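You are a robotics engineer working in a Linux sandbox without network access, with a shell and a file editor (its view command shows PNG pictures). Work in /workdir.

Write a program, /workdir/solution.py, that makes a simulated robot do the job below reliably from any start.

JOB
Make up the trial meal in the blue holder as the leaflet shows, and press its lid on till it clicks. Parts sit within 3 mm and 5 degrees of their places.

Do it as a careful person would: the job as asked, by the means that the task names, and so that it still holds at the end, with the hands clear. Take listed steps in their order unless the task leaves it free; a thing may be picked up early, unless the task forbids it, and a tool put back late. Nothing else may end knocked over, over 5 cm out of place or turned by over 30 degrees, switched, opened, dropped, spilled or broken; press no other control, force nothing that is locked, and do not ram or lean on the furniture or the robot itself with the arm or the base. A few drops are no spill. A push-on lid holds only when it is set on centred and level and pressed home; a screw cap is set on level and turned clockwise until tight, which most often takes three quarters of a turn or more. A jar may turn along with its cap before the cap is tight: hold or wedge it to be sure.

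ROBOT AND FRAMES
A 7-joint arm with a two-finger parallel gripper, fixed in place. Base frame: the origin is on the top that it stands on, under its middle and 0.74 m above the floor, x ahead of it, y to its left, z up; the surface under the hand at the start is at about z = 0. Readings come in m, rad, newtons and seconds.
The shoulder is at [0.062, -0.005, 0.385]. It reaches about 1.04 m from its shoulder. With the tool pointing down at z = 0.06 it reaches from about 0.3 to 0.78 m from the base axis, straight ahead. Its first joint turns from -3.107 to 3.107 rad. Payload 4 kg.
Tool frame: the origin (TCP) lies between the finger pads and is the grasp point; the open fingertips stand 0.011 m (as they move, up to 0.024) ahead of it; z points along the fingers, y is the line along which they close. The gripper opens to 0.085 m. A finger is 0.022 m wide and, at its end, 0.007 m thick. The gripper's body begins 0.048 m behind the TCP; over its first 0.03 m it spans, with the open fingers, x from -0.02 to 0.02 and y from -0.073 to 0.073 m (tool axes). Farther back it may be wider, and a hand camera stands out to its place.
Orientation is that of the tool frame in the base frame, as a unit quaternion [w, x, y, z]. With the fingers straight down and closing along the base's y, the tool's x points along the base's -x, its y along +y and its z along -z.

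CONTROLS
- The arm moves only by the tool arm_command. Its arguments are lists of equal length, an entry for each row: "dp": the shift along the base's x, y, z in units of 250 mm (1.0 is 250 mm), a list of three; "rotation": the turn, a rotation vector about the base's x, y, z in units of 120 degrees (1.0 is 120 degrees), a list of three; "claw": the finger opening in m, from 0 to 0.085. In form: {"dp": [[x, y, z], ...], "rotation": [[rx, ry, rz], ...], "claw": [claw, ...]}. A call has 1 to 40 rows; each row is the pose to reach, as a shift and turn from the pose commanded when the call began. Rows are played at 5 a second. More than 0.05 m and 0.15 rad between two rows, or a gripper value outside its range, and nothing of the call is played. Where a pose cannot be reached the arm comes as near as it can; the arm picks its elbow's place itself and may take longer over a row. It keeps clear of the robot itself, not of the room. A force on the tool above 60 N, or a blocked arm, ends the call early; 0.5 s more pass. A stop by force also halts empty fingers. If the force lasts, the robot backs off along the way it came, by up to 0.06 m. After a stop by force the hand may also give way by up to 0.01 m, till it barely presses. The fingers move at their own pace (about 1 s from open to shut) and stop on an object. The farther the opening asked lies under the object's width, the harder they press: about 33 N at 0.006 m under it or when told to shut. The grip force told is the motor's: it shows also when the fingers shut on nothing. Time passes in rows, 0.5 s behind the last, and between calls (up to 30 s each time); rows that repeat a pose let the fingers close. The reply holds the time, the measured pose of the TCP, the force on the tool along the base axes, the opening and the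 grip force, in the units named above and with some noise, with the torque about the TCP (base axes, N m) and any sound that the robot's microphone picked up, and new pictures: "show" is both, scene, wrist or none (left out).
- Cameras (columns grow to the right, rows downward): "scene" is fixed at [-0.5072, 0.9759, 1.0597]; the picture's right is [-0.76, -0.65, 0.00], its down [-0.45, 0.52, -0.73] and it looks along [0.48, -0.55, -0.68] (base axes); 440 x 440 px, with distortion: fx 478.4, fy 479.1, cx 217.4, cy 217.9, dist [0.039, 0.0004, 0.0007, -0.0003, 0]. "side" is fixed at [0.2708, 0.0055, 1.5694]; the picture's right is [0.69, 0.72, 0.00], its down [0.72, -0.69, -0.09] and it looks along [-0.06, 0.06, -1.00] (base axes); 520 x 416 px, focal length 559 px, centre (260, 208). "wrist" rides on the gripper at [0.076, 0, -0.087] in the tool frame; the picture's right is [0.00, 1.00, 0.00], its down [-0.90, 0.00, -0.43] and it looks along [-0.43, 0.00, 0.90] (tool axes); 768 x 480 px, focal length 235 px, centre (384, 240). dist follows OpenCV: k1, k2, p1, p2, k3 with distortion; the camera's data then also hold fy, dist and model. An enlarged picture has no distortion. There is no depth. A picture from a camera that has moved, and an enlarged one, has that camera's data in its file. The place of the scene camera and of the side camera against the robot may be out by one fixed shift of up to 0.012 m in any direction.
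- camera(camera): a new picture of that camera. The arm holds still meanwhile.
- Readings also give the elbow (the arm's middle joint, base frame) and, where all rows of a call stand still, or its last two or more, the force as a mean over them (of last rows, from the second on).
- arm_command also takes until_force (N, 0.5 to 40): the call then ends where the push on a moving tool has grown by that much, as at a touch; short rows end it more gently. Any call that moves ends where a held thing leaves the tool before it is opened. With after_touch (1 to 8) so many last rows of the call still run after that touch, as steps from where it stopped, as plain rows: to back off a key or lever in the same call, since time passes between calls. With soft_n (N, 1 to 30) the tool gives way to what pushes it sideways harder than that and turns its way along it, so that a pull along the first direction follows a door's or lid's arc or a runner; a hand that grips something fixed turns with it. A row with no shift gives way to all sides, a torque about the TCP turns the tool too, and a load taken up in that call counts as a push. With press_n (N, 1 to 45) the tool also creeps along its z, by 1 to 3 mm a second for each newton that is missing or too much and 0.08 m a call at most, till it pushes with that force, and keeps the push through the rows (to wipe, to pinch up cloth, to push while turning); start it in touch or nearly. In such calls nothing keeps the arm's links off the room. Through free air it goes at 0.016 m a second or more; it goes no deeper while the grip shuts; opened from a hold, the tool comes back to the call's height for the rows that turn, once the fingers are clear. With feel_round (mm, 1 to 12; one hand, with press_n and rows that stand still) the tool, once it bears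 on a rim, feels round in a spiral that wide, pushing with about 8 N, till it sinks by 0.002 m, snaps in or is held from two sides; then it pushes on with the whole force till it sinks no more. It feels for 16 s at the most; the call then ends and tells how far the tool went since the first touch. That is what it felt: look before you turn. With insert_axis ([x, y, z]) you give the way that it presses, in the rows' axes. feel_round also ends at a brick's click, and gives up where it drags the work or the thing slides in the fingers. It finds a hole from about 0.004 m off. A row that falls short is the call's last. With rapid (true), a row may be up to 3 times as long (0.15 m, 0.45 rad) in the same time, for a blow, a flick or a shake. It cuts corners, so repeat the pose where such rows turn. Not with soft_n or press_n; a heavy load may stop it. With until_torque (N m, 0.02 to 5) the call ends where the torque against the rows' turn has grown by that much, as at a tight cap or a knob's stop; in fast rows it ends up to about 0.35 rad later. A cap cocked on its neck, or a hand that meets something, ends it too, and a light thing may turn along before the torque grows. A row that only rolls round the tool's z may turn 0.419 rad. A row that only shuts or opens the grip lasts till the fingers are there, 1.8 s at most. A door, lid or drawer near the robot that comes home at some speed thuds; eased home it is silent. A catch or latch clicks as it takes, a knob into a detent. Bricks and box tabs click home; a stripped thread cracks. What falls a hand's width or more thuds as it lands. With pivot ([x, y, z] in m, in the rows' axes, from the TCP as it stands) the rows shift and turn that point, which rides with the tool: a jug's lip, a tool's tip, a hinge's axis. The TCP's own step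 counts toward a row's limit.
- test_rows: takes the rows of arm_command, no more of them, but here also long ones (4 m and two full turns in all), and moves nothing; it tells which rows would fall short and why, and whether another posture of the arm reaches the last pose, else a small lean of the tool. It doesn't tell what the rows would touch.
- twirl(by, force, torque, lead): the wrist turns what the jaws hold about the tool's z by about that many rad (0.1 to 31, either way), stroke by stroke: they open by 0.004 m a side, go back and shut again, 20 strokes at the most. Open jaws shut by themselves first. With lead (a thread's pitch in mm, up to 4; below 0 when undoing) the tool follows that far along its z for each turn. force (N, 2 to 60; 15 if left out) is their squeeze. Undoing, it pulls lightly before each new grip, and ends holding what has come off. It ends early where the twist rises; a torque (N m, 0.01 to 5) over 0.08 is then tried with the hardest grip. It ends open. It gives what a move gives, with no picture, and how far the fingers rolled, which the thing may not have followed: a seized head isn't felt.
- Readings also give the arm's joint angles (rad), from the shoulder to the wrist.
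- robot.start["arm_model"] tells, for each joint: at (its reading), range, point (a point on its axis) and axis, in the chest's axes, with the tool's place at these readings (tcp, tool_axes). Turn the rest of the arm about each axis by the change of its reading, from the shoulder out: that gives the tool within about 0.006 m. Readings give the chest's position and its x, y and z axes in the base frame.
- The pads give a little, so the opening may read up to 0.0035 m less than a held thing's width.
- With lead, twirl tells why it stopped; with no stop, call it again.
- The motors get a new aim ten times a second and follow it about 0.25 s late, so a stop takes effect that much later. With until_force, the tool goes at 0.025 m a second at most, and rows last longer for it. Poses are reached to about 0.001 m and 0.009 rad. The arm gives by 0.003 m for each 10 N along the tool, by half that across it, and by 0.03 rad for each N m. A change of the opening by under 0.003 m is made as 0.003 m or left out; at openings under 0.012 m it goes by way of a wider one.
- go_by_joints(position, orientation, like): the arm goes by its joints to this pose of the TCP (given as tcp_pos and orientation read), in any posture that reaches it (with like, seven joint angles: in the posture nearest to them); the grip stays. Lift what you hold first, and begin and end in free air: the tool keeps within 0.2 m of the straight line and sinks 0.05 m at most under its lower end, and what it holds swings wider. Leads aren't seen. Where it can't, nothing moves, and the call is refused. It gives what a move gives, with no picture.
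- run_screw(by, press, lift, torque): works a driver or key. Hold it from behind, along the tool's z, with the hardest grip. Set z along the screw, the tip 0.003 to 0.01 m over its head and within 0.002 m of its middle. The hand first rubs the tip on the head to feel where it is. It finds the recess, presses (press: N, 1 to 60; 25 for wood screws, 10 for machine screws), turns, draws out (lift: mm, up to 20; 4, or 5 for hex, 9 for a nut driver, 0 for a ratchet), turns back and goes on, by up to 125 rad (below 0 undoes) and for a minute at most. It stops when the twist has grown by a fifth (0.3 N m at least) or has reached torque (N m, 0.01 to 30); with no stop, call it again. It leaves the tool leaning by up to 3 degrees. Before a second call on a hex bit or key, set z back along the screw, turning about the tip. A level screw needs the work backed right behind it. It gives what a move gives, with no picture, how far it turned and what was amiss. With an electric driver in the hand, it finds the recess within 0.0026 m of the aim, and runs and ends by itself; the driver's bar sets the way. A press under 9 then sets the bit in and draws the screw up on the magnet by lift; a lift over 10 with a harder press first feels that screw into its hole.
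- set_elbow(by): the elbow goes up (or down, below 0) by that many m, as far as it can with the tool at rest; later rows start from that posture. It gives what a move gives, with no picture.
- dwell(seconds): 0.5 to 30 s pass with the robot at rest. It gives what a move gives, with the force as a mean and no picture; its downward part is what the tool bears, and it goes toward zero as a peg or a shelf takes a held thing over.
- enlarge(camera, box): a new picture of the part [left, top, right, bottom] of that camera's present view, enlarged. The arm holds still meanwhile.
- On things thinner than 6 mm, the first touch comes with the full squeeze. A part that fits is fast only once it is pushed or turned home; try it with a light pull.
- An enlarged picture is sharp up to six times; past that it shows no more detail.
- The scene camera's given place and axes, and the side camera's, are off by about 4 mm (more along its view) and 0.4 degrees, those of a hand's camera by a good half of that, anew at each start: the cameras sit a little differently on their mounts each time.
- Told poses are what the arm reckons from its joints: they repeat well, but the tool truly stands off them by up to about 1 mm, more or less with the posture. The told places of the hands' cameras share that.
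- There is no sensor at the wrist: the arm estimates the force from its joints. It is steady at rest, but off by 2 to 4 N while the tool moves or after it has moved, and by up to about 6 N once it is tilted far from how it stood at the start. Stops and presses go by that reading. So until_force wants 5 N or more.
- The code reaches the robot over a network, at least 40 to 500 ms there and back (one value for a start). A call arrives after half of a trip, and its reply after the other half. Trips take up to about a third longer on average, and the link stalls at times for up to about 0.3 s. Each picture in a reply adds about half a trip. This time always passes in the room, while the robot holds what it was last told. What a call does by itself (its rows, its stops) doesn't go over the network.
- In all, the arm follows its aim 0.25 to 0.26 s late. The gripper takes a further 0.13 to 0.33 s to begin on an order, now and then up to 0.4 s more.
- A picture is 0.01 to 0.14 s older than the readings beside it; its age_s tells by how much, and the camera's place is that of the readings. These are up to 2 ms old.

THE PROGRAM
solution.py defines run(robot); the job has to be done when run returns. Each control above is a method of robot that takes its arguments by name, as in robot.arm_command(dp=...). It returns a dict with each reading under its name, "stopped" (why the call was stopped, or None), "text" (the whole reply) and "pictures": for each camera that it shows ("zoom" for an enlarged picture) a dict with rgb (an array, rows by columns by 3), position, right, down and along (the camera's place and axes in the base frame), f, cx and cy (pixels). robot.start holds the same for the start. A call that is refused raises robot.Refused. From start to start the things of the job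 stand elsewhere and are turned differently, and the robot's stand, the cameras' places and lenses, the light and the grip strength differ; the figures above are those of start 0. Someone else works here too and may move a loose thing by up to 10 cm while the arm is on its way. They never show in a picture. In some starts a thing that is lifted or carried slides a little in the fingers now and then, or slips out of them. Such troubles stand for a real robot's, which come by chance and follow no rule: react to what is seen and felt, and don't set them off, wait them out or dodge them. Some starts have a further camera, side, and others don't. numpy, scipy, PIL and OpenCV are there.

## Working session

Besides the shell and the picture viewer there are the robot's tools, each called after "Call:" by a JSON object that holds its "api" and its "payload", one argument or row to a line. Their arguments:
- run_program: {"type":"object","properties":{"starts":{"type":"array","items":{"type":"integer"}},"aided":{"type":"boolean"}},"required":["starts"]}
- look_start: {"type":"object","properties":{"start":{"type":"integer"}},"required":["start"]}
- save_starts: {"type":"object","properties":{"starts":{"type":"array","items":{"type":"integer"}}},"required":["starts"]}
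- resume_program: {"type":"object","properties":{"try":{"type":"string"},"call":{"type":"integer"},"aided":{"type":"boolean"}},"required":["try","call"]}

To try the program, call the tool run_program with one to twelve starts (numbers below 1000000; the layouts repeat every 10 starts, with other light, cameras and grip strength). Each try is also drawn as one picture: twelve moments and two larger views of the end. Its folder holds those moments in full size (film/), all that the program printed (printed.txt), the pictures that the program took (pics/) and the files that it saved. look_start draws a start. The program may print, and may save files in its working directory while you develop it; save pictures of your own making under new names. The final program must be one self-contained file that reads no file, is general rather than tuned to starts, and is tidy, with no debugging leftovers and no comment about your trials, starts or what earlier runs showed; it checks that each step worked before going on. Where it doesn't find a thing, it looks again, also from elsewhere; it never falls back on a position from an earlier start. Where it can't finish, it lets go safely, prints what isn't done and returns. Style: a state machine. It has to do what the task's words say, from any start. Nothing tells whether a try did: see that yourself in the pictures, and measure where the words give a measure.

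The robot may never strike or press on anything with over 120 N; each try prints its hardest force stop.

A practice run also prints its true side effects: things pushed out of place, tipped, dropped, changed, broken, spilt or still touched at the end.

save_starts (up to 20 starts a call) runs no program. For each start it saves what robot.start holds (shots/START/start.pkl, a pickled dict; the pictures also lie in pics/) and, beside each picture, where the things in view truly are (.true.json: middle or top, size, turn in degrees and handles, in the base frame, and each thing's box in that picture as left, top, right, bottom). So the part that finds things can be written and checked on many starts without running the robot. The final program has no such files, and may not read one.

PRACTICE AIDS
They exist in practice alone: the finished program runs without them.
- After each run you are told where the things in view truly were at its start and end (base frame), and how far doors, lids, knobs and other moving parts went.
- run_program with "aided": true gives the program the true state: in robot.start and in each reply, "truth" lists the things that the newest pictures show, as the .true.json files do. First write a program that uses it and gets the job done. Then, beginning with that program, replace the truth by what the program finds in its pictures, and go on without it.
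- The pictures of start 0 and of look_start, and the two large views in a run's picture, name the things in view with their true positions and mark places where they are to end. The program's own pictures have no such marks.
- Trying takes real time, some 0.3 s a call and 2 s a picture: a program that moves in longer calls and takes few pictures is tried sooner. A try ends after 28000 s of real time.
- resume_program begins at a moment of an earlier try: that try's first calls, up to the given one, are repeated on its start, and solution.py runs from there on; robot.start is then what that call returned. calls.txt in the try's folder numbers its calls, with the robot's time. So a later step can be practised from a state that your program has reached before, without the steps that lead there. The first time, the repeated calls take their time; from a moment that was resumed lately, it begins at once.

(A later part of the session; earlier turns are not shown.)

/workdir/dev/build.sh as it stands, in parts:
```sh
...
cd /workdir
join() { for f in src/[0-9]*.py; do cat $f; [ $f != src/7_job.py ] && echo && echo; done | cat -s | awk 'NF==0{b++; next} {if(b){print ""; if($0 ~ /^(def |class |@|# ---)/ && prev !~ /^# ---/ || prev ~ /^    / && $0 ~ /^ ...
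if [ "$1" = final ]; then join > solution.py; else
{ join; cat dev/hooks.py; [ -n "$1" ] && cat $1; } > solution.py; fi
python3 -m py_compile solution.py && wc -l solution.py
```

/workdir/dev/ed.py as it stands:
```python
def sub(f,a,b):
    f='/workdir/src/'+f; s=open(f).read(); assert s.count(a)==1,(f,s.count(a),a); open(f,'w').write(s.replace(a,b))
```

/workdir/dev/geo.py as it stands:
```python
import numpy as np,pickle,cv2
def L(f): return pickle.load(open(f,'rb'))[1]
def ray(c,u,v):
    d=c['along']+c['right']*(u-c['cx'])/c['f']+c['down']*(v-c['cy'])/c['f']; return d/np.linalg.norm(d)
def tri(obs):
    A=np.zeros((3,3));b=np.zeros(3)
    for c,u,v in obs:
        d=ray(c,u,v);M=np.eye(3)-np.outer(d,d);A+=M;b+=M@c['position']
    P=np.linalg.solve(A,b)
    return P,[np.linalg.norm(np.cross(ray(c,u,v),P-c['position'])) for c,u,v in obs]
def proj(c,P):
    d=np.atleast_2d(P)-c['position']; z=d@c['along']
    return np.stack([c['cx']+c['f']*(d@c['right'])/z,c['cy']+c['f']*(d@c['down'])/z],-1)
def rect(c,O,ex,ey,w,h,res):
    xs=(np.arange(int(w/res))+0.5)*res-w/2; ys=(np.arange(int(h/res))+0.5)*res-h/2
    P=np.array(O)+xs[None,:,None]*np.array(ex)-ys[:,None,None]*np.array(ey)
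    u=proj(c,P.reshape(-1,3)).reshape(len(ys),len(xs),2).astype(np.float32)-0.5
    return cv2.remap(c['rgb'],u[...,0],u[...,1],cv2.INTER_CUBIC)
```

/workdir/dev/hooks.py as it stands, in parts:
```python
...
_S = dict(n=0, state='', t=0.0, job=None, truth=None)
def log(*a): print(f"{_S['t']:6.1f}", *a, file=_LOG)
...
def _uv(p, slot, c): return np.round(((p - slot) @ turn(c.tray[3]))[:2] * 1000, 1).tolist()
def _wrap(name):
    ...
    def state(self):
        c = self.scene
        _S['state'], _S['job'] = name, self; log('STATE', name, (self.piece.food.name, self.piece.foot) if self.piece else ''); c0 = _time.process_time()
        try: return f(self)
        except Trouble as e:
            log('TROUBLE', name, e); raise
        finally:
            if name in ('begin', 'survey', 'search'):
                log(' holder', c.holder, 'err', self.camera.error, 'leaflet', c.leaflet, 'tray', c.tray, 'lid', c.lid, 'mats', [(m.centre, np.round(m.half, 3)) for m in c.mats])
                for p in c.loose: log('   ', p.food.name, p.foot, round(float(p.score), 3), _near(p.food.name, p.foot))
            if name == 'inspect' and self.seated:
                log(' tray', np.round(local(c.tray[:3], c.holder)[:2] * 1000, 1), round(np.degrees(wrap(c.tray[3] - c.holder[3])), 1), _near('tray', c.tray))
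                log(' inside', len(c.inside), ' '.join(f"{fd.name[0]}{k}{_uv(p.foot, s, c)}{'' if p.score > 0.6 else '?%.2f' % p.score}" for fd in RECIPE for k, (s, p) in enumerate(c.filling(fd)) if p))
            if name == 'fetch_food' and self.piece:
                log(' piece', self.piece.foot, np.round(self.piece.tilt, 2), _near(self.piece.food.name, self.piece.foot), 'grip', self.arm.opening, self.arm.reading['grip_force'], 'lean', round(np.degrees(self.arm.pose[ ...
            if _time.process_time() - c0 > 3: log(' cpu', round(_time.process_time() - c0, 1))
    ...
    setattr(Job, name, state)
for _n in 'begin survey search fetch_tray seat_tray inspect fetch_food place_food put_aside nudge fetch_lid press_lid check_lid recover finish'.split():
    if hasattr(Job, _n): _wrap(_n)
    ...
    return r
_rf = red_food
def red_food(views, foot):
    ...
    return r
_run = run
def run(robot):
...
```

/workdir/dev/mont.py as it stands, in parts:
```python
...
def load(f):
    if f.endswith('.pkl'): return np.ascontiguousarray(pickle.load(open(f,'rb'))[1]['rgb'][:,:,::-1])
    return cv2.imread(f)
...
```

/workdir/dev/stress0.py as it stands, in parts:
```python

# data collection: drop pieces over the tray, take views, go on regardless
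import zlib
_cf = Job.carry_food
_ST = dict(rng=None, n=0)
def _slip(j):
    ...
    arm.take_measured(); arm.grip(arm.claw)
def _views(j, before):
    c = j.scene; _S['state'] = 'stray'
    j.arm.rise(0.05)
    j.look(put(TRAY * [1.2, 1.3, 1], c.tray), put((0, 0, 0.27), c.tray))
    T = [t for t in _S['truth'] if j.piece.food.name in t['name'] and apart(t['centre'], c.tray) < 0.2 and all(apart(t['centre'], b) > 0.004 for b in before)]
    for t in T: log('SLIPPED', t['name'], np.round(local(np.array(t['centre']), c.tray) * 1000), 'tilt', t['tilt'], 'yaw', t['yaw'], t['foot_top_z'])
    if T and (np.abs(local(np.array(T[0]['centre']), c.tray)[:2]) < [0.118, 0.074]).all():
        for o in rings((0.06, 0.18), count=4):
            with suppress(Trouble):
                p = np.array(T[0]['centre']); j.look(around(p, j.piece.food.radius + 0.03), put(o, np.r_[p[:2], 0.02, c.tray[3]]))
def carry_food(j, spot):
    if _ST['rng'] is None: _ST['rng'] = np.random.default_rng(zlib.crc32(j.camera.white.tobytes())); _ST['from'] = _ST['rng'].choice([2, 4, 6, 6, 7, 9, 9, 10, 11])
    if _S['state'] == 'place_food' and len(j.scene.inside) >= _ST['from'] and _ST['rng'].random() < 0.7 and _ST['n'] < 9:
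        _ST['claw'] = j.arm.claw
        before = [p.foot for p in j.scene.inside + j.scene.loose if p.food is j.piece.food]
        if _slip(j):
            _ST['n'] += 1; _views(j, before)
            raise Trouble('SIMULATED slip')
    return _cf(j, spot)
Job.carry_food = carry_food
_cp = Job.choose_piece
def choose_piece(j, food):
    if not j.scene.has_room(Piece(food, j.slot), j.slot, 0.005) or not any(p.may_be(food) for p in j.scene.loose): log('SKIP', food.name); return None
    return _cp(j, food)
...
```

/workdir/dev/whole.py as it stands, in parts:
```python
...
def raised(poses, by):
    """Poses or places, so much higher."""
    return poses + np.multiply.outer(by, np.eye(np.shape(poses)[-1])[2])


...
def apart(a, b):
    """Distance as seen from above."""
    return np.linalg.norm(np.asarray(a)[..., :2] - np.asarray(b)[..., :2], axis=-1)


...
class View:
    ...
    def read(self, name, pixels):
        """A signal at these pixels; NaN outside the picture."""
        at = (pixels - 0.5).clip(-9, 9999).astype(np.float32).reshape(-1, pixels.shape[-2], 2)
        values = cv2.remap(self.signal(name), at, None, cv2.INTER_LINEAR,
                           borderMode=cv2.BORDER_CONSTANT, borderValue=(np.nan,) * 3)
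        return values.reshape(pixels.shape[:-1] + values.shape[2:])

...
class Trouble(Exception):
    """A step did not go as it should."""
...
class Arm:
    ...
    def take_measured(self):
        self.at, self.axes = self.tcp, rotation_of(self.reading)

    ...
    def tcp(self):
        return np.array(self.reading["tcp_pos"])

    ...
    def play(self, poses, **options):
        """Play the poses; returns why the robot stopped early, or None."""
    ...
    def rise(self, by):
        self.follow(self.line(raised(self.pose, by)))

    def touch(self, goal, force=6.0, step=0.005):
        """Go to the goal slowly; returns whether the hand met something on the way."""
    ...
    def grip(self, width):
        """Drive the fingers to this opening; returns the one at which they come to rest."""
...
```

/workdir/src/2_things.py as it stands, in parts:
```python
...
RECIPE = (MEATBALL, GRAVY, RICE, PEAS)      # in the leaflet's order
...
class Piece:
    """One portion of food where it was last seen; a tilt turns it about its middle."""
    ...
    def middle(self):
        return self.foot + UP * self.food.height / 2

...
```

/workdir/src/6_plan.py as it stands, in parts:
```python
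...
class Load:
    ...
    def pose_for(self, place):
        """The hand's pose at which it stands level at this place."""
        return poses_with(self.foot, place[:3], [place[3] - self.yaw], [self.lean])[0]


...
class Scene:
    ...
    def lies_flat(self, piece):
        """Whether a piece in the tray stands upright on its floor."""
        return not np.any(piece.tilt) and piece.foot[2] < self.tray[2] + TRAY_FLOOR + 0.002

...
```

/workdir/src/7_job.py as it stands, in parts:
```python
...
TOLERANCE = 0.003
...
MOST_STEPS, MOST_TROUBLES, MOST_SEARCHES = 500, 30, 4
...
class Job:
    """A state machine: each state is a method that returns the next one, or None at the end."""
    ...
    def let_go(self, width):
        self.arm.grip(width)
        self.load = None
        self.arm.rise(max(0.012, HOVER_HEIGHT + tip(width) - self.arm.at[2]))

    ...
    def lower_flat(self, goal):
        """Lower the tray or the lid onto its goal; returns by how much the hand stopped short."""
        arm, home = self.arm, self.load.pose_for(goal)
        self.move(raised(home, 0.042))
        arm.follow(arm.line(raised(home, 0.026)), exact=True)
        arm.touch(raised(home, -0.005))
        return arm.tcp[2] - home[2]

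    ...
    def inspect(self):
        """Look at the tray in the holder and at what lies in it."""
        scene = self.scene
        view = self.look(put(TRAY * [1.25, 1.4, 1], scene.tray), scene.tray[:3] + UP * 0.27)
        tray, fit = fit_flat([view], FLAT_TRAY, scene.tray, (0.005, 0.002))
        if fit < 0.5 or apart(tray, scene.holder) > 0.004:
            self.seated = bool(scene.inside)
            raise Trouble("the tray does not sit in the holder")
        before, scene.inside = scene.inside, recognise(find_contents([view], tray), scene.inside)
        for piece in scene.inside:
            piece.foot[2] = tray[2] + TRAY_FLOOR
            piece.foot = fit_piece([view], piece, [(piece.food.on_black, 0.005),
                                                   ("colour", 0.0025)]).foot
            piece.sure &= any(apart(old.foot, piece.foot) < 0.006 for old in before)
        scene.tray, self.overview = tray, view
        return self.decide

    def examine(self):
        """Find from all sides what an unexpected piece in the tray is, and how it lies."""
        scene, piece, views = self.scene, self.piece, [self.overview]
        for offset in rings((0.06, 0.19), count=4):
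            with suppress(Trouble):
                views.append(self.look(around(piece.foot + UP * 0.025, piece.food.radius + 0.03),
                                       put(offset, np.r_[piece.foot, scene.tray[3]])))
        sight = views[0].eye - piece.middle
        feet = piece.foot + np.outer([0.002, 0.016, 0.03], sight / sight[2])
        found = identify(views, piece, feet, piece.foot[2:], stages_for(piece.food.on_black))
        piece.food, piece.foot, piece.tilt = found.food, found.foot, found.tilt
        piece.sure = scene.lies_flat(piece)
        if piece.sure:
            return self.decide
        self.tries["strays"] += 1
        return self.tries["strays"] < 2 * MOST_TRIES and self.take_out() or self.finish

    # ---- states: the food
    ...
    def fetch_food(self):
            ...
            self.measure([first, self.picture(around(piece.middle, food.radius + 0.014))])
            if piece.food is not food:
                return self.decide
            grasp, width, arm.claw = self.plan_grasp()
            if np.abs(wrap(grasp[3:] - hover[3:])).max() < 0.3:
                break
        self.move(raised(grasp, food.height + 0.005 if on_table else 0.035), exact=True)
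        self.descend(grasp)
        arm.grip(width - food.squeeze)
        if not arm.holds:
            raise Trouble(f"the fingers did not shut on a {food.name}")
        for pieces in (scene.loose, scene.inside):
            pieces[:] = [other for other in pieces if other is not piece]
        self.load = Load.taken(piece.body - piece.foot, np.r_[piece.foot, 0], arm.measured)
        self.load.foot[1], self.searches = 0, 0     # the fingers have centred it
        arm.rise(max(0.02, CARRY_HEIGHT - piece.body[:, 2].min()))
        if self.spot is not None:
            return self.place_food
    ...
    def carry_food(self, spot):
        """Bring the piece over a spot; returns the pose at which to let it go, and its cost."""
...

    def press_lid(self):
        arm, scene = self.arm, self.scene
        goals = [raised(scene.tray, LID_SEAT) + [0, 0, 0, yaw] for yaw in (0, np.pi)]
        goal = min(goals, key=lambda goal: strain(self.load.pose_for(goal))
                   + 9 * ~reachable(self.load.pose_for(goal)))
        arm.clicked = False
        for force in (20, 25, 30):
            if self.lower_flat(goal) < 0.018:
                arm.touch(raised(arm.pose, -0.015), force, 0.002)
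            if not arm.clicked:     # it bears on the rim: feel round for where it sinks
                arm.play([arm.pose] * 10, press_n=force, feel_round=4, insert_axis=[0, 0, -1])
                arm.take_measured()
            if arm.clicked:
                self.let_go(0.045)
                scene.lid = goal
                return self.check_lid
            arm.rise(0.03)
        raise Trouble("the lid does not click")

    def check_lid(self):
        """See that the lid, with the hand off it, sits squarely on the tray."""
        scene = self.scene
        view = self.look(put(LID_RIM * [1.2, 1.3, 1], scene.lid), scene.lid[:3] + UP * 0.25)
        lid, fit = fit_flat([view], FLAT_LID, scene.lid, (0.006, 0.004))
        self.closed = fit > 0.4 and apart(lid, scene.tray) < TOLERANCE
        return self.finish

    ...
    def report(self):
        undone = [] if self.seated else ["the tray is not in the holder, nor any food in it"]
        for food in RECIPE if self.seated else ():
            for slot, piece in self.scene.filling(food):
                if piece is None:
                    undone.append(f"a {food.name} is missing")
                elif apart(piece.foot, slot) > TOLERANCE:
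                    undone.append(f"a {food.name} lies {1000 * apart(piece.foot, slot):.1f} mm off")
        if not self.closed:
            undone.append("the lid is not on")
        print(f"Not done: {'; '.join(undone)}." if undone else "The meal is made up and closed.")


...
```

```bash
cd /workdir; cat src/4_find.py; cat dev/fake.py; cat dev/sh.sh; cat dev/final.py; cat dev/strays.py; cat dev/f10.py
```

```text
# ------------------------------------------------------------------------------ finding things

def white_of(views):
    """The camera's colour cast, from the nearly grey surfaces in the views."""
    rgb = np.concatenate([view.rgb[::6, ::6].reshape(-1, 3) for view in views])
    rgb = rgb[(rgb.min(1) > 50) & (rgb.max(1) < 235) & (rgb.min(1) > 0.7 * rgb.max(1))]
    return np.median(rgb / rgb.mean(1, keepdims=True), axis=0).astype(np.float32)


def find_slab(plan, mask, body):
    """Place of the patch of the mask that is most like the body seen from above, or None."""
    mask = cv2.morphologyEx(mask.astype(np.uint8), cv2.MORPH_OPEN, np.ones((3, 3)))
    count, labels, stats, _ = cv2.connectedComponentsWithStats(mask)
    size, best = 2 * body[:, :2].max(0), (0.07, None)
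    for label in range(1, count):
        if stats[label, cv2.CC_STAT_AREA] * plan.cell ** 2 > 0.4 * size.prod():
            (x, y), (a, b), degrees = plan.rectangle(labels == label)
            miss = np.abs([max(a, b), min(a, b)] - size).sum()
            if miss < best[0]:
                best = (miss, np.array([x, y, 0, np.radians(degrees + 90 * (b > a))]))
    return best[1]


def fit_flat(views, flat, place, reaches):
    """Refine x, y and yaw of a level thing; returns its place and how well it fits."""
    def place_at(values):
        return np.array([values[0], values[1], place[2], values[2] * 10])

    values, fit = fit_body(views, lambda trial: put(flat.body, place_at(trial)),
                           [place[0], place[1], place[3] / 10],
                           [(flat.signal, reach) for reach in reaches], flat.rough)
    return place_at(values), fit


def rim_shows(view, flat, place, usable):
    """Whether an edge runs along each side of a flat thing's rim, as far as it is in sight."""
    rim = flat.body[-4:]
    for a, b in zip(rim, np.roll(rim, 1, 0)):
        across = np.outer(np.linspace(-0.008, 0.008, 33), np.cross(b - a, UP) / apart(a, b))
        points = put(np.linspace(a, b, 44)[2:-2, None] + across, place)
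        profiles = np.where(usable(points), view.sample("line", points), np.nan)
        profiles = profiles.reshape(8, 5, -1).mean(1)
        fine = profiles - ndimage.gaussian_filter1d(profiles, 3, mode="nearest")
        contrasts = np.ptp(fine[:, 6:-6], axis=1)
        if (contrasts < 0.025).sum() > 0.6 * np.isfinite(contrasts).sum():
            return False
    return True


def find_fingertips(view):
    """The pixel at which the slit between the shut fingers meets their front edge."""
    picture = cv2.GaussianBlur(np.log(view.rgb + 20.0), (0, 0), 1.5)
    x, y = view.pixels(view.tcp + view.tool_axes @ FINGERTIPS).astype(int)
    pad = int(0.04 * view.focal)
    slit = np.median(picture[y + 2 * pad:y + 3 * pad, x - 2 * pad:x + 2 * pad].sum(2), axis=0)
    x += ndimage.gaussian_filter1d(slit, pad / 8, order=2, mode="nearest").argmax() - 2 * pad
    steps = np.abs(np.diff(picture[y - 2 * pad:y + 2 * pad, x - pad:x + pad], axis=0)).sum(2)
    return np.array([x + 0.5, y + np.percentile(steps, 25, axis=1).argmax() - 2 * pad + 1])


def fit_holder(views, fingers, place):
    """The holder's place and how well it fits; sets the camera's error of mounting with it."""
    camera, seen = fingers.camera, find_fingertips(fingers)

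    def shape(values):
        camera.error = values[3:] * [1, 1, 1, 2, 2, 2]
        return put(HOLDER, [values[0], values[1], 0, values[2] * 10])

    def prior(values):
        tips = fingers.pixels(fingers.tcp + fingers.tool_axes @ FINGERTIPS)
        return np.r_[values[3:] / 0.0025, 3 * (tips - seen)]

    values, fit = fit_body(views, shape, np.r_[place[:2], place[3] / 10, np.zeros(6)],
                           [("blue", reach) for reach in (0.018, 0.008, 0.003, 0.002)], prior=prior)
    return np.array([values[0], values[1], 0, values[2] * 10]), fit


def leaflet_face(place, margin=0.0):
    """Corners of the leaflet's board, whose place is the middle of its lower edge."""
    slope = np.array([0, np.sin(LEAFLET_LEAN), np.cos(LEAFLET_LEAN)])
    side = np.array([LEAFLET_WIDTH / 2 + margin, 0, 0])
    return put([i * side + k * slope for i in (-1, 1)
                for k in (-margin, LEAFLET_LENGTH + margin)], place)


def find_leaflet(views, holder):
    """Place of the leaning board behind the holder, from its print seen in stereo, or None."""
    plan = Plan(views, np.r_[put((0, 0.33, 0.13), holder), holder[3]], (0.45, 0.3), 0.0012)
    sift, marks = cv2.SIFT_create(), []
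    for view, layer in zip(views, plan.layers("line")):
        grey = np.nan_to_num(np.exp(layer) / 3.2).astype(np.uint8)
        keys, looks = sift.detectAndCompute(grey, None)
        if len(keys) > 1:
            columns, rows = np.round([key.pt for key in keys]).astype(int).T
            marks.append((view.eye, plan.points[rows, columns] - view.eye, looks))
    cloud = [np.empty((0, 3))]
    for (eye_a, rays_a, looks_a), (eye_b, rays_b, looks_b) in itertools.combinations(marks, 2):
        pairs = [(m.queryIdx, m.trainIdx) for m, n in cv2.BFMatcher().knnMatch(looks_a, looks_b, 2)
                 if m.distance < 0.85 * n.distance]
        if pairs:
            a, b = rays_a[np.array(pairs)[:, 0]], rays_b[np.array(pairs)[:, 1]]
            normal = np.cross(a, b)
            square = (normal ** 2).sum(1) + 1e-12
            met = eye_a + a * ((np.cross(eye_b - eye_a, b) * normal).sum(1) / square)[:, None]
            gap = np.abs(normal @ (eye_b - eye_a)) / np.sqrt(square)
            cloud.append(met[(gap < 0.004) & (met[:, 2] > 0.02) & (met[:, 2] < 0.28)])
    cloud, support, place = np.concatenate(cloud), 11, None
    for yaw in holder[3] + np.radians(np.arange(-45, 46)):
        u, v, z = (cloud @ turn(yaw)).T
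        v = v - z * np.tan(LEAFLET_LEAN)
        counts = np.diff(np.searchsorted(np.sort(v), v[:, None] + [-0.005, 0.005]))[:, 0]
        if counts.max(initial=0) > support:
            on_board = np.abs(v - v[counts.argmax()]) < 0.005
            support = on_board.sum()
            middle = np.percentile(u[on_board], [6, 94]).mean()
            place = np.r_[turn(yaw) @ [middle, np.median(v[on_board]), 0], yaw]
    if place is None:
        return None
    # The board's side edges lie where its white falls off to the table on both sides.
    offsets = np.arange(-0.12, 0.12, 0.002)
    heights = np.linspace(0.01, 0.12, 12)[:, None] * [0, np.tan(LEAFLET_LEAN), 1]

    def strip(u):
        points = put(heights + (offsets + u)[:, None, None] * [1, 0, 0], place)
        return np.array([view.sample("light", points) for view in views])

    steps = [median(np.moveaxis(strip(side * (LEAFLET_WIDTH / 2 - 0.004))
                                - strip(side * (LEAFLET_WIDTH / 2 + 0.004)), 1, -1
                                ).reshape(-1, len(offsets))) for side in (-1, 1)]
    match = ndimage.gaussian_filter1d(np.nan_to_num(steps).clip(-0.2, 0.2).sum(0), 1)
    return np.r_[put((offsets[match.argmax()], 0, 0), place), place[3]]


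def tray_way_round(views, place):
    """The tray's place with its yaw turned so that the dividers lie where they show."""
    def edges(yaw):
        total = 0.0
        for (u0, u1), (v0, v1) in DIVIDERS[1:]:
            lengthwise = u1 - u0 > v1 - v0
            along = np.linspace(-0.035, 0.035, 30)[:, None, None] * [lengthwise, not lengthwise, 0]
            across = np.linspace(-0.004, 0.004, 17)[:, None] * [not lengthwise, lengthwise, 0]
            points = put(along + across + [(u0 + u1) / 2, (v0 + v1) / 2, DIVIDER_TOP - 0.001],
                         np.r_[place[:3], yaw])
            for view in views:
                total += np.nansum(np.abs(median(np.diff(view.sample("line", points)))))
        return total

    return np.r_[place[:3], max(place[3], wrap(place[3] + np.pi), key=edges)]


def plain_table(plan):
    return (plan.map("tint") < 0.15) & (plan.map("dark") < 0.8)


def find_lid(plan):
    """Place of the faint rectangle of the lid's rim on the plain parts of a plan, or None."""
    layers, plain = plan.layers("line"), plain_table(plan)
    half, best = (LID[:, :2].max(0) - 0.001) / plan.cell, (0.0, None)
    slopes = [np.gradient(layers, axis=axis) for axis in (2, 1)]
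    tensor = np.dstack([np.nan_to_num(median(a * b / (slopes[0] ** 2 + slopes[1] ** 2 + 2e-4)))
                        for a, b in itertools.combinations_with_replacement(slopes, 2)])
    tensor = cv2.GaussianBlur(tensor, (0, 0), 0.002 / plan.cell)
    side = int(np.hypot(*plain.shape))
    stack = np.float32(np.dstack([tensor[..., 0] - tensor[..., 2], 2 * tensor[..., 1], plain]))
    for yaw in np.radians(np.arange(0, 180, 2.0)):
        back = np.c_[turn(yaw)[:2, :2], plan.half / plan.cell - turn(yaw)[:2, :2].sum(1) * side / 2]
        turned = cv2.warpAffine(stack, back, (side, side), flags=cv2.WARP_INVERSE_MAP + 1)
        cos, sin = np.float32([np.cos(2 * yaw), np.sin(2 * yaw)])
        crosswise = turned[..., 0] * cos + turned[..., 1] * sin
        length, width = (1.9 * half).astype(int)
        ends, sides = cv2.blur(crosswise, (1, width)), cv2.blur(-crosswise, (length, 1))
        four = ([np.roll(ends, round(k * half[0]), 1) for k in (-1, 1)]
                + [np.roll(sides, round(k * half[1]), 0) for k in (-1, 1)])
        score = np.prod(np.clip(four, 0.003, None), axis=0) ** 0.25
        score *= cv2.blur(turned[..., 2], (length, width)) > 0.8
        row, column = np.unravel_index(score.argmax(), score.shape)
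        if score.max() > best[0]:
            x, y, _ = put(np.r_[back @ [column, row, 1] * plan.cell - plan.half, 0], plan.place)
            best = (score.max(), np.array([x, y, 0, plan.place[3] + yaw]))
    return best[1]


def find_mats(plan):
    """The strongly coloured boards that parts lie on, as obstacles."""
    coloured = (plan.map("tint") > 0.25) & ~(plan.map("blue") > 0.06)
    coloured = cv2.morphologyEx(coloured.astype(np.uint8), cv2.MORPH_CLOSE, np.ones((3, 3)))
    wider_than_food = np.ones((round(0.04 / plan.cell),) * 2)
    count, labels = cv2.connectedComponents(
        cv2.morphologyEx(coloured, cv2.MORPH_OPEN, wider_than_food))
    mats = []
    for label in range(1, count):
        (x, y), (a, b), degrees = plan.rectangle(labels == label)
        if 0.09 < min(a, b) and max(a, b) < 0.32:
            mats.append(Solid((x, y, 0), (a / 2, b / 2, MAT_TOP + 0.001),
                              turn(np.radians(degrees)), 0.003))
    return mats


def peaks_of(plan, scores, least):
    """Pieces at the peaks of each food's map of scores, the plainest first."""
    peaks, pieces = [], []
    for food, score in scores.items():
        score = cv2.GaussianBlur(np.nan_to_num(score), (0, 0), 0.002 / plan.cell)
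        highest = ndimage.maximum_filter(score, round(food.radius / plan.cell))
        peaks += [Piece(food, plan.points[row, column] * [1, 1, 0], score[row, column])
                  for row, column in np.argwhere((score == highest) & (score > least))]
    for peak in sorted(peaks, key=lambda peak: -peak.score):
        if all(apart(peak.foot, other.foot) > 0.7 * (peak.food.radius + other.food.radius)
               for other in pieces):
            pieces.append(peak)
            top = peak.foot + UP * plan.place[2]
            if peak.food is MEATBALL and redness(plan.views, top) > 0.345:
                peak.food = GRAVY
    return pieces


def redness(views, point):
    """How strong the colour round a point is; gravy's is stronger than meat's."""
    ring = rings((0.004, 0), (0.008, 0), (0.011, 0), count=12) + point
    r, g, b = np.concatenate([np.exp(view.sample("colour", ring)) - 20 for view in views]).T
    return np.nanpercentile(np.r_[(r - b) / (r + g + b + 1), 0], 90)


def find_pieces(plan, close):
    """The portions of food that lie on the table.  From afar, rice shows only as a pale spot."""
    scores = {food: plan.spots(plan.map(food.signal), food.radius)
              for food in (MEATBALL, PEAS) + (RICE,) * close}
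    pieces = peaks_of(plan, scores, 0.03)
    if not close:
        pale = peaks_of(plan, {RICE: plan.spots(plan.map("cream"), 0.9 * RICE.radius)}, 0.015)
        pieces += [hint for hint in pale if all(apart(hint.foot, p.foot) > 0.03 for p in pieces)]
    return pieces


def find_contents(views, tray):
    """The portions of food that lie in or on the tray, close as they may be to one another."""
    def within(points, margin):
        return (np.abs(local(points, tray)[..., :2]) < np.add(TRAY_INSIDE, margin)).all(-1)

    plan = Plan(views, raised(tray, 0.022), np.add(TRAY_INSIDE, 0.035), 0.001)
    dark, red = plan.map("dark"), plan.map("red") > 0.06
    green = ndimage.binary_fill_holes((plan.map("green") > 0.02) & (dark < 0.81))
    limit = np.where(plan.map("grain") > 0.03, 0.7, 0.42 * within(plan.points, 0.012))
    pale = (dark < limit) & ~red & ~green & ~(plan.map("blue") > 0.06)
    scores = {}
    for food, mask in ((MEATBALL, red), (PEAS, green), (RICE, pale)):
        size = round(2 * food.radius / plan.cell) | 1
        disc = cv2.getStructuringElement(cv2.MORPH_ELLIPSE, (size, size))
        scores[food] = cv2.filter2D(mask / disc.sum(), -1, disc * 1.0,
                                    borderType=cv2.BORDER_CONSTANT)
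    scores[RICE] *= 1.15    # on its edge, it covers less than the others do
    return [piece for piece in peaks_of(plan, scores, 0.65) if within(piece.foot, 0.016)]


def recognise(pieces, known):
    """The pieces, with what is known of those that lay in the same places before."""
    for piece, old in itertools.product(pieces, known):
        if apart(old.foot, piece.foot) < 0.012 and old.food.signal == piece.food.signal:
            piece.food, piece.sure, piece.attempts = old.food, old.sure, old.attempts
    return pieces


def shows(view, piece):
    """Whether the colour or the grain of a piece shows where it should lie."""
    food = piece.food
    points = rings((0.35 * food.radius, 0), (0.7 * food.radius, 0), count=16)
    values = view.sample(food.signal, points + piece.foot + UP * 0.7 * food.height)
    return (values > 0.06).mean() > 0.3


def stages_for(signal):
    return [(signal, 0.009), (signal, 0.004), ("colour", 0.002)]


def fit_piece(views, piece, stages, free=2):
    """A piece fitted to its silhouettes in x and y (2), in z too (3), or in its tilt too (5)."""
    guess = np.r_[piece.foot, np.divide(piece.tilt, 50)]

    def piece_at(values, score=1.0):
        values = np.r_[values, guess[free:]]
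        return Piece(piece.food, values[:3], score, values[3:] * 50)

    return piece_at(*fit_body(views, lambda values: piece_at(values).body, guess[:free], stages,
                              prior=lambda values: (values[3:] - guess[3:free]) / 0.004))


def locate(views, food, feet, levels, stages):
    """How a portion lies near one of the feet: flat on one of the levels, unless clearly not."""
    def best(feet, tilts, free):
        return max((fit_piece(views, Piece(food, foot, tilt=tilt), stages, free)
                    for foot in feet for tilt in tilts),
                   key=lambda fit: fit.score + 0.04 * fit.axes[2, 2])

    def either_way(tilt):
        """Both ways up for a pellet; the other portions are alike at top and bottom."""
        angle = np.hypot(*tilt)
        ways = [tilt, tilt * (1 - np.pi / angle) if angle else np.array([np.pi, 0])]
        return ways if food is GRAVY else [ways[int(angle > np.pi / 2)]]

    loose = best(feet, [np.zeros(2)], 3)
    flat = best([np.r_[loose.foot[:2], z] for z in levels], either_way(loose.tilt), 2)
    if food is not MEATBALL:
        askew = best(feet, np.r_[rings((0.6, 0), count=6), rings((1.5, 0), count=8)[:4]][:, :2], 5)
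        askew = best([askew.foot], either_way(askew.tilt), 5)
        loose = askew if abs(askew.axes[2, 2]) < 0.985 else loose
    return loose if loose.score > flat.score + 0.09 else flat


def identify(views, piece, feet, levels, stages):
    """What a piece is, by its shape and colour, and how it lies."""
    def merit(fit):
        return fit.score + 3 * (0.36 - redness(views, fit.middle)) * (fit.food is MEATBALL)

    return max((locate(views, food, feet, levels, stages) for food in RECIPE if piece.may_be(food)),
               key=merit)
"""Logic test with a kinematic robot and true perception."""
from lib import *
import whole as W
LEAF={}
for d in glob.glob('/workdir/runs/01[45]_start3?'):
    LEAF[int(d[-1])]=list(metas(d+'/p*.pkl'))[-1]['leaflet']
MATS=pickle.load(open('/workdir/dev/mats.pkl','rb')) if os.path.exists('/workdir/dev/mats.pkl') else {}
class Fake:
    class Refused(Exception): pass
    def __init__(s,L,seed):
        s.rng=np.random.default_rng(seed); s.start=pickle.load(open(f'/workdir/shots/{L}/start.pkl','rb')); s.L=L
        s.p=np.array(s.start['tcp_pos']); s.R=rotation_of(s.start); s.w=0.085; s.held=None; s.rows=0; s.calls=0
        s.pieces=[]
        T=list({(t['name'],tuple(t['centre'])):t for m in list(metas(glob.glob(f'/workdir/runs/01[45]_start3{L}')[0]+'/p*.pkl'))[:11] for t in m['truth']}.values())
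        for t in T:
            f=next((f for f in RECIPE if f.name in t['name']),None)
            if f and all(apart(t['centre'],q.foot)>0.01 for q in s.pieces): s.pieces.append(Piece(f,np.r_[t['centre'][:2],t['centre'][2]-f.height/2]))
            if 'tray' in t['name']: s.tray=np.r_[t['centre'][:2],0,np.radians(t['yaw'])]
            if 'lid' in t['name']: s.lid=np.r_[t['centre'][:2],0,np.radians(t['yaw'])]
    def reading(s,**k):
        f=10 if s.held is not None else 0
        return dict(tcp_pos=list(s.p),orientation=list(np.roll(Rotation.from_matrix(s.R).as_quat(),1)),gripper_width=s.w,grip_force=f,stopped=None,text='',heard='snap',**{'joint angles':[0]*7},**k)
    def arm_command(s,dp,rotation,claw,**o):
        dp=np.array(dp)*0.25; R=Rotation.from_rotvec(np.array(rotation)*np.radians(120)); s.rows+=len(dp); s.calls+=1
        assert np.linalg.norm(np.diff(np.r_[[[0,0,0]],dp],axis=0),axis=1).max()<0.05
        RR=Rotation.concatenate([Rotation.identity(),R]); assert (RR[1:]*RR[:-1].inv()).magnitude().max()<0.15
        s.p=s.p+dp[-1]; s.R=R[-1].as_matrix()@s.R; c=claw[-1]; j=s.job
        if s.held is None and c<s.w-1e-4 and s.p[2]<0.08:
            st=s.state
            if st=='fetch_tray' and c==0: s.held='tray'; s.w=0.004
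            elif st=='fetch_lid' and c==0: s.held='lid'; s.w=0.022
            elif st=='fetch_food' and c<2*j.piece.food.radius:
                s.held=min(s.pieces,key=lambda q:apart(q.foot,j.piece.foot)); s.off=(s.held.foot-s.p)@s.R; s.w=c+0.003
            else: s.w=c
        elif s.held is not None and c>s.w:
            if isinstance(s.held,Piece):
                f=s.p+s.R@s.off; lv=0.012 if j.seated and j.scene.in_holder(Piece(None,f)) else 0
                s.drops.append((s.held.food.name[0],round((f[2]-lv)*1000),round(np.degrees(j.arm.pose[4]))))
                s.held.foot=np.r_[f[:2]+s.rng.normal(0,s.noise,2),lv]
            s.held=None; s.w=c
        elif s.held is None: s.w=c
        r=s.reading()
        if s.state=='nudge' and o and abs(dp[-1][2])<1e-4:
            q=min(s.pieces,key=lambda q:apart(q.foot,j.piece.foot)); n=dp[-1]/np.linalg.norm(dp[-1]); q.foot=q.foot+dp[-1]-0.002*n
        if o and s.state in('seat_tray','press_lid'): s.p[2]+=0.004; r=s.reading(); r['stopped']='force'
        return r
def go(L,seed,noise=0.0006):
    r=Fake(L,seed); r.noise=noise; r.drops=[]; j=r.job=Job(r); sc=j.scene; h=holder_of(L)
    copy=lambda q:Piece(q.food,q.foot+np.r_[r.rng.normal(0,0.0003,2),0])
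    j.enlarged=lambda box:None; j.slide=lambda *a:0.0
    class P: 
        cell=0.0025; u,v=np.arange(-.64,.64,cell),np.arange(-.48,.48,cell); points=put(np.stack(np.broadcast_arrays(u,v[:,None],0.0),-1),h)
    W.plain_table=lambda p:np.ones(p.points.shape[:2],bool); W.tray_way_round=lambda v,p:p; W.red_food=lambda v,foot:min(r.pieces,key=lambda q:apart(q.foot,foot)).food
    W.fit_flat=lambda v,b,p,*a:(p,1.0); W.shows=lambda v,p:True; W.rim_shows=lambda *a:True; W.fit_tilted=lambda v,f,foot:Piece(f,foot,0.0)
    W.find_contents=lambda v,t:[copy(q) for q in r.pieces if sc.in_holder(q)]
    W.fit_piece=lambda v,f,foot,*a:copy(min(r.pieces,key=lambda q:apart(q.foot,foot)))
    def stock(*a,**k):
        sc.loose=[copy(q) for q in r.pieces if not(j.seated and sc.in_holder(q))]; sc.table=P; sc.lid=r.lid; sc.mats=MATS.get(L,[])
        if not j.seated: sc.tray=r.tray
        return j.inspect if j.seated else j.decide
    j.take_stock=stock
    j.refresh=lambda v,c,half:[p for p in sc.loose if apart(p.foot,c)<half]
    def begin():
        j.arm.rise(0.42-j.arm.at[2]); j.sweep(); sc.holder=h; sc.leaflet=LEAF[L]; return stock()
    state=begin; seq=[]; t0=time.time(); n=0
    while state is not None and n<4 and len(seq)<int(os.environ.get('N',150)):
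        r.state=state.__name__; seq.append(r.state)
        if os.environ.get('V'): print(r.state, j.piece and (j.piece.food.name,j.piece.foot),j.slot,j.spot,flush=True)
        try: state=state()
        except Trouble as e: print('  TROUBLE',r.state,e,j.piece and (j.piece.food.name,j.piece.foot),j.arm.pose); state=j.recover; n+=1
    print(L,len(r.pieces),'rows',r.rows,'calls',r.calls,'nudges',seq.count('nudge'),'aside',seq.count('put_aside'),' '.join(f'{a}{b}/{c}' for a,b,c in r.drops),f'{time.time()-t0:.0f}s',flush=True)
    return j
if __name__=='__main__':
    for L in sys.argv[1:]: go(int(L),0)
#!/bin/bash
# short view of a log: last 'inside' entries only
grep -v '  #' $1/log.txt | grep -v "^ *[0-9.]*     " | grep -v "STATE inspect\|STATE place_food\| tray \[\| cpu \| holder \[" | sed -E "s/array\(//; s/\]\)\)/]/; s/frozen //; s/ +/ /g" | awk '/ inside /{s=$1" in "$3; for(i=4;i<NF;i+=2){k=substr($i,1,2); v=$i $(i+1); t=v; gsub(/[a-z][0-9]\[|\].*/,"",t); split(t,a,","); if(!(k in X) || (a[1]-X[k])^2+(a[2]-Y[k])^2>1.5 || v ~ /\?/) s=s" "v; X[k]=a[1]; Y[k]=a[2]}; print s; next} {print}' | cut -c1-170
from lib import *
# true end state of aided runs, in the tray's frame
for d in sys.argv[1:]:
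    M=[m for m in metas(d+'/p*_inspect.pkl')]+[m for m in metas(d+'/p*_check_lid.pkl')]; T=M[-1]['truth']; s=int(d.rstrip('/').split('start')[1]); h=holder_of(s)
    tr=next(t for t in T if 'tray' in t['name']); fr=np.r_[tr['centre'][:2],0,h[3]]; out=[]; worst=0
    for f in RECIPE:
        for k,sl in enumerate(f.slots):
            t=near(T,f.name,put((*sl,0),fr))
            if t is None: out.append(f'{f.name[0]}{k} --'); continue
            e=(local(np.array(t['centre']),fr)[:2]-sl)*1000; worst=max(worst,np.hypot(*e)); out.append(f"{f.name[0]}{k}({e[0]:.1f},{e[1]:.1f})"+(f"t{t['tilt']}" if t['tilt']>1 else '')+('!!' if np.hypot(*e)>2.5 else ''))
    print(s,'tray',(local(fr[:3],h)[:2]*1000).round(1),f'worst {worst:.1f}',' '.join(out))
from lib import *
def cases(pattern='../runs/036*'):
    for d in sorted(glob.glob(pattern)):
        lines=open(d+'/log.txt').read().split('\n'); pics=[]
        for i,l in enumerate(lines):
            if 'SLIPPED' in l and 'SLIPPED' not in lines[i-1]:
                first=lines[i-1].split()[-1]; rest=[]
                for l2 in lines[i+1:]:
                    if 'TROUBLE' in l2: break
                    if ' PIC ' in l2: rest.append(l2.split()[-1])
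                M=[loadp(f'{d}/{n}.pkl') for n in [first]+rest]
                uvz=np.array(re.search(r'\[([^\]]*)\]',l).group(1).split(),float)/1000
                c=put(uvz,M[0]['tray']); t=min(M[0]['truth'],key=lambda t:np.linalg.norm(t['centre']-c))
                food=next(f for f in RECIPE if f.name in t['name'])
                if rest: yield d[-3:]+'_'+first[1:5],M,food,t
from strays import *
err={}
def show(tag,t,p,force=False):
    true=next(fd for fd in RECIPE if fd.name in t['name']); tl=np.degrees(np.hypot(*p.tilt)); e=(p.middle-t['centre'])*1000
    tt=0 if true is MEATBALL else t['tilt'] if true is GRAVY else min(t['tilt'],180-t['tilt'])
    if force or p.food is not true or abs(tl-tt)>3 or np.linalg.norm(e)>3 or p.score<0.7: print(tag,true.name[:5],'tilt',t['tilt'],'z',t['centre'][2],'->',p.food.name[:5],f'tilt {tl:.0f} score {p.score:.2f}',e.round(0),'WRONG' if p.food is not true or abs(tl-tt)>15 or np.linalg.norm(e)>4 else '',flush=True)
    else: err.setdefault(tag[0]+true.name,[]).append((np.hypot(*e[:2]),p.score))
if __name__=='__main__':
  for i,d in enumerate(sorted(glob.glob('../runs/031_start*')+glob.glob('../runs/036*')+glob.glob('../runs/021_start4[2567]'))):
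    if i%2!=int(sys.argv[1]) or 'T' not in sys.argv[2]: continue
    for blk in open(d+'/log.txt').read().split('STATE '):
        pics=re.findall(r'PIC (p\d+_fetch_food)',blk)
        if len(pics)<2: continue
        M=[loadp(f'{d}/{p}.pkl') for p in (pics[0],pics[1])]; m=M[1]; food=FOODS[m['food']]
        T=[t for t in m['truth'] if any(fd.name in t['name'] and fd.signal==food.signal for fd in RECIPE)]
        if not T: continue
        t=min(T,key=lambda t:apart(t['centre'],m['foot']))
        if apart(t['centre'],m['foot'])>0.015 or apart(t['centre'],m['holder'])<0.1: continue
        show('T'+d[-3:]+pics[1][:5],t,identify([x['view'] for x in M],Piece(food,m['foot']),[m['foot']],[0,MAT_TOP],stages_for(food.signal)))
  for i,(name,M,food,t0) in enumerate(cases()):
    if i%2!=int(sys.argv[1]) or 'S' not in sys.argv[2]: continue
    views=[m['view'] for m in M]; v=views[0]; tray=M[0]['tray']; floor=tray[2]+TRAY_FLOOR
    for p in find_contents([v],tray):
        if apart(p.foot,t0['centre'])>0.036: continue
        sig=p.food.signal.replace('grain','light'); p.foot[2]=floor
        p=fit_piece([v],p,[(sig,0.005),('colour',0.0025)])
        feet=[p.foot+(v.eye-p.middle)*h/(v.eye[2]-p.middle[2]) for h in (0.002,0.016,0.03)]
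        f=identify(views,p,feet,[floor],stages_for(sig))
        t=min([t for t in M[0]['truth'] if any(fd.name in t['name'] and fd.signal==p.food.signal for fd in RECIPE)],key=lambda t:np.linalg.norm(t['centre']-f.middle))
        show('S'+name+('*' if t is t0 else ' '),t,f,t is t0)
  for k,v in err.items(): print(k,len(v),np.percentile(v,[0,50,100],axis=0).T.round(2).tolist())
```

```bash
cd /workdir/dev; python3 - <<'E'
from ed import sub
sub('7_job.py', '''    def press_lid(self):
        arm, scene = self.arm, self.scene
''', '''    def press_lid(self):
        """Press the lid till it clicks; one that stays up on the rim is set on anew."""
        arm, scene = self.arm, self.scene
''')
sub('7_job.py', '''        arm.clicked = False
        for force in (20, 25, 30):
            if self.lower_flat(goal) < 0.018:
                arm.touch(raised(arm.pose, -0.015), force, 0.002)
            if not arm.clicked:     # it bears on the rim: feel round for where it sinks
                arm.play([arm.pose] * 10, press_n=force, feel_round=4, insert_axis=[0, 0, -1])
                arm.take_measured()
            if arm.clicked:
                self.let_go(0.045)
                scene.lid = goal
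                return self.check_lid
            arm.rise(0.03)
        raise Trouble("the lid does not click")
''', '''        arm.clicked = down = False
        for force in (20, 25, 30):
            if not down and self.lower_flat(goal) > 0.018:
                raise Trouble("something is in the way of the lid")
            arm.touch(raised(arm.pose, -0.015), force, 0.002)
            if not arm.clicked:     # it bears on the rim: feel round for where it sinks
                arm.play([arm.pose] * 10, press_n=force, feel_round=4, insert_axis=[0, 0, -1])
                arm.take_measured()
            down = arm.tcp[2] - self.load.pose_for(goal)[2] < 0.003
            if arm.clicked:
                break
            if not down:
                arm.rise(0.03)
        if not (arm.clicked or down):
            raise Trouble("the lid does not go on")
        self.let_go(0.045)
        scene.lid = goal
        return self.check_lid
''')
sub('7_job.py', '''        self.closed = fit > 0.4 and apart(lid, scene.tray) < TOLERANCE
''', '''        self.closed = self.arm.clicked and fit > 0.4 and apart(lid, scene.tray) < TOLERANCE
''')
sub('7_job.py', '''            undone.append("the lid is not on")''', '''            undone.append("the lid is not pressed home")''')
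sub('7_job.py', '''            self.seated = bool(scene.inside)
            raise Trouble("the tray does not sit in the holder")
''', '''            self.tries["tray"] += 1
            self.seated = bool(scene.inside) and self.tries["tray"] < MOST_SEARCHES
            if scene.inside and not self.seated:
                return self.finish
            raise Trouble("the tray does not sit in the holder")
''')
sub('7_job.py', '''        piece.sure = scene.lies_flat(piece)
        if piece.sure:
            return self.decide
''', '''        piece.sure = scene.lies_flat(piece)
        if found.score < 0.25:      # a glint on the tray, not a piece
            scene.inside.remove(piece)
        if piece.sure or piece not in scene.inside:
            return self.decide
''')
sub('7_job.py', '''        arm.grip(width - food.squeeze)
''', '''        arm.grip(width - (food.squeeze if width > food.height else FULL_SQUEEZE))
''') if False else None
E
grep -n "squeeze" ../src/*.py; cat lib.py | head -60; ls ../runs | tr '\n' ' ' | cut -c1-3000; grep -l "TROUBLE seat_tray\|TROUBLE press_lid\|TROUBLE fetch_tray\|TROUBLE fetch_lid" ../runs/*/log.txt | while read f; do echo $f $(grep "TROUBLE seat_tray\|TROUBLE press_lid\|TROUBLE fetch_tray\|TROUBLE fetch_lid" $f | cut -c1-110| head -3); done
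```

```text
../src/2_things.py:41:    squeeze: float      # how much less than its width to ask for: it holds, and leaves no dent
../src/7_job.py:397:        arm.grip(width - food.squeeze)
import sys,glob,pickle,json,time,re
sys.path.insert(0,'/workdir/dev')
src=''.join(open(f).read() for f in sorted(glob.glob('/workdir/src/[0-9]*.py')))
open('/workdir/dev/whole.py','w').write(src)
from whole import *
from mont import mont
from geo import L
np.set_printoptions(precision=3,suppress=True,linewidth=200)
def truth_of(s):
    T={}
    for f in glob.glob(f'/workdir/shots/{s%10}/pics/*.true.json'):
        for t in json.load(open(f))['things']: T[(t['name'],tuple(t['centre']))]=t
    return list(T.values())
HOLD={0:(.24,.2,-90),2:(.24,.2,-90),3:(.24,.2,-90),4:(.24,.15,-90),8:(.24,.15,-90),1:(.3111,-.0283,-135),7:(.3111,-.0283,-135),5:(.3818,.0424,-135),6:(.3818,.0424,-135),9:(.3818,.0424,-135)}
def holder_of(s): h=HOLD[s%10]; return np.array([h[0],h[1],0,np.radians(h[2])])
class Cam:
    def __init__(s,shift=0,e=None): s.shift=shift; s.error=np.zeros(6) if e is None else e; s.white=np.ones(3,np.float32)
def gray(m,lo,hi): return cv2.cvtColor((np.nan_to_num((m-lo)/(hi-lo)).clip(0,1)*255).astype(np.uint8),cv2.COLOR_GRAY2BGR)
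def draw(v,body,sig=None,reach=0.003,usable=None,gamma=0.8):
    im=np.ascontiguousarray((255*(np.nan_to_num(v.rgb)/255)**gamma)[...,::-1].astype(np.uint8))
    h=cv2.convexHull((v.pixels(body)*8-4).astype(np.int32)); cv2.polylines(im,[h],True,(0,255,255),1,cv2.LINE_AA,3)
    if sig:
        for p in Outline(v,body,sig,reach,usable).found: cv2.circle(im,tuple((p*8-4).astype(int)),12,(255,0,255),-1,cv2.LINE_AA,3)
    return im
import os
CAL2=pickle.load(open('/workdir/dev/cal2.pkl','rb')) if os.path.exists('/workdir/dev/cal2.pkl') else {}
def loadp(f,error=None):
    if error is None: error=CAL2.get(os.path.dirname(f))
    d=pickle.load(open(f,'rb')); p=dict(d['pic']); p['rgb']=cv2.imread(f[:-4]+'.png')[...,::-1]
    c=Cam(d['shift'],d['error'] if error is None else error); c.white=d['white']; d['view']=View(p,c); d['file']=f; return d
def metas(pattern):
    for f in sorted(glob.glob(pattern)):
        d=pickle.load(open(f,'rb')); d['file']=f; yield d
def near(T,name,p):
    T=[t for t in T if name in t['name']]
    return min(T,key=lambda t:apart(t['centre'],p)) if T else None
FOODS={f.name:f for f in RECIPE}
def final_pics(run):
    """call number -> picture file, for a run of the final build"""
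    calls=[int(l.split()[0]) for l in open(run+'/calls.txt') if 'enlarge' in l]
    return dict(zip(calls,sorted(glob.glob(run+'/pics/*_zoom.png'),key=lambda f:int(os.path.basename(f).split('_')[0]))))
def final_view(f,cam=None):
    p=json.load(open(f[:-4]+'.json')); p['rgb']=cv2.imread(f)[...,::-1]; return View(p,cam or Cam())
def sheet(run,calls,cols=3,size=(520,330)):
    P=final_pics(run); ims=[]
    for n in calls:
        im=cv2.resize(cv2.imread(P[n]),size); cv2.putText(im,str(n),(5,25),0,0.9,(0,255,255),2); ims.append(im)
    ims+=[ims[0]*0]*(-len(ims)%cols)
    cv2.imwrite('/workdir/v/a.png',np.vstack([np.hstack(ims[i:i+cols]) for i in range(0,len(ims),cols)]))
def final_meta(run):
    s=int(run.split('start')[1]); P=final_pics(run); cam=Camera(pickle.load(open(f'/workdir/shots/{s}/start.pkl','rb')))
    V=[final_view(P[k],cam) for k in list(P)[:15]]; cam.white=white_of(V[:11]); h=holder_of(s); leaf=find_leaflet(V[:11],h)
    h,fit=fit_holder(V[11:14],V[14],h)
    lid=find_lid(Plan(V[:11],raised(h,0.005),WORK_AREA,0.0025,Scene(leaflet=leaf).blinds()))
    return cam,dict(shift=cam.shift.tolist(),error=cam.error.tolist(),white=cam.white.tolist(),holder=h.tolist(),tray=raised(h,HOLDER_FLOOR).tolist(),lid=lid.tolist(),leaflet=leaf.tolist(),width=0.035)
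002_start3 003_start0 004_start3 005_start4 006_start3 007_start3 008_start3 009_start2 010_start20 010_start21 010_start22 010_start23 010_start24 010_start25 010_start26 010_start27 010_start28 010_start29 011_start8 012_start8 013_start30 014_start30 014_start31 015_start32 015_start33 015_start34 015_start35 015_start36 015_start37 015_start38 015_start39 016_start40 016_start41 017_start40 018_start40 019_start40 020_start40 021_start42 021_start43 021_start44 021_start45 021_start46 021_start47 021_start48 021_start49 021_start50 021_start51 022_start42 023_start42 024_start42 025_start42 026_start42 027_start42 028_start42 029_start42 030_start42 031_start52 031_start53 031_start54 031_start55 031_start56 031_start57 031_start58 032_start59 032_start60 032_start61 032_start62 032_start63 032_start64 033_start63 035_start63 036_start100 036_start101 036_start102 036_start103 036_start104 036_start105 036_start106 
../runs/016_start41/log.txt 1473.7 TROUBLE press_lid the lid does not click
../runs/031_start54/log.txt 105.9 TROUBLE fetch_tray the tray is not where it was
../runs/031_start56/log.txt 92.8 TROUBLE fetch_tray the tray is not where it was
```

```bash
cd /workdir/dev; python3 - <<'E'
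from ed import sub
sub('7_job.py', '''["the tray is not in the holder, nor any food in it"]''', '''["the tray is not in the holder with the meal in it"]''')
s=open('hooks.py').read()
a=s.index('_rf = red_food'); b=s.index('_run = run')
s=s[:a]+'''_id = identify
def identify(views, piece, *a):
    r = _id(views, piece, *a)
    T = [t for t in (_S['truth'] or []) if any(f.name in t['name'] for f in RECIPE)]
    t = T and min(T, key=lambda t: np.linalg.norm(t['centre'] - r.middle))
    if _S['state'] == 'examine' or np.any(r.tilt) or (t and (r.food.name not in t['name'] or apart(t['centre'], r.middle) > 0.002)):
        log('   identify', len(views), r.food.name, 'z', round(r.middle[2] * 1000), 'tilt', round(np.degrees(np.hypot(*r.tilt))), 'score', round(float(r.score), 2), *(('| truth', t['name'], 'tilt', t['tilt'], 'err', np.round((r.middle - t['centre']) * 1000), 'uv', _uv(np.array(t['centre']), _S['job'].scene.holder[:3], _S['job'].scene) if _S['job'].seated else '') if t else ()))
    return r
'''+s[b:]
s=s.replace("'begin survey search fetch_tray seat_tray inspect fetch_food","'begin survey search fetch_tray seat_tray inspect examine fetch_food")
s=s.replace("if name == 'fetch_food' and self.piece:","if name == 'fetch_food' and self.piece and self.load is not None:")
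open('hooks.py','w').write(s)

s=open('fake.py').read()
s=s.replace("; W.red_food=lambda v,foot:min(r.pieces,key=lambda q:apart(q.foot,foot)).food","")
s=s.replace("; W.fit_tilted=lambda v,f,foot:Piece(f,foot,0.0)","")
s=s.replace("W.fit_piece=lambda v,f,foot,*a:copy(min(r.pieces,key=lambda q:apart(q.foot,foot)))","W.identify=W.fit_piece=lambda v,p,*a:copy(min(r.pieces,key=lambda q:apart(q.foot,p.foot)))")
open('fake.py','w').write(s)

s=open('stress0.py').read()
a=s.index('def _views'); 
s=s[:a]+'''def carry_food(j, spot):
    if _ST['rng'] is None:
        rng = _ST['rng'] = np.random.default_rng(zlib.crc32(j.camera.white.tobytes())); _ST['at'] = sorted(rng.choice([1, 2, 3, 4, 5, 5, 6, 7, 8, 8, 9, 10, 11, 12, 13, 13], NSLIPS, replace=False))
        log('SLIP PLAN', _ST['at'])
    if _S['state'] == 'place_food' and _ST['at'] and len(j.scene.inside) >= _ST['at'][0]:
        _ST['claw'] = j.arm.claw
        if _slip(j):
            _ST['at'].pop(0)
            raise Trouble('SIMULATED slip')
    return _cf(j, spot)
Job.carry_food = carry_food
NSLIPS = 3
'''
s=s.replace('# data collection: drop pieces over the tray, take views, go on regardless','# stress: drop pieces over the tray')
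open('stress1.py','w').write(s)
E
time python3 fake.py 0 1 & (time python3 fake.py 4 5); wait
```

```text
The meal is made up and closed.
4 14 rows 2569 calls 293 nudges 8 aside 0 m3/-6 m0/0 m3/4 m0/0 m2/4 m3/8 g0/8 g9/16 g11/8 r4/16 r3/8 p29/16 p0/25 p12/16 88s
The meal is made up and closed.
0 14 rows 2532 calls 340 nudges 14 aside 0 m3/0 m1/0 m3/0 m1/0 m3/0 m3/0 g1/0 g7/0 g9/0 r4/16 r2/4 p0/16 p0/16 p12/16 99s
The meal is made up and closed.
1 14 rows 2502 calls 328 nudges 13 aside 0 m4/-6 m1/0 m3/0 m1/0 m3/0 m3/4 g1/4 g9/12 g9/0 r5/16 r3/8 p1/20 p1/20 p12/12 110s
The meal is made up and closed.
5 14 rows 2093 calls 257 nudges 6 aside 0 m7/-18 m0/-12 m3/-6 m0/-6 m3/0 m3/0 g1/8 g7/0 g9/0 r3/8 r2/0 p1/8 p1/4 p11/4 126s
real	3m29.837s
user	3m27.580s
sys	0m0.175s

real	3m35.275s
user	3m33.365s
sys	0m0.160s
```

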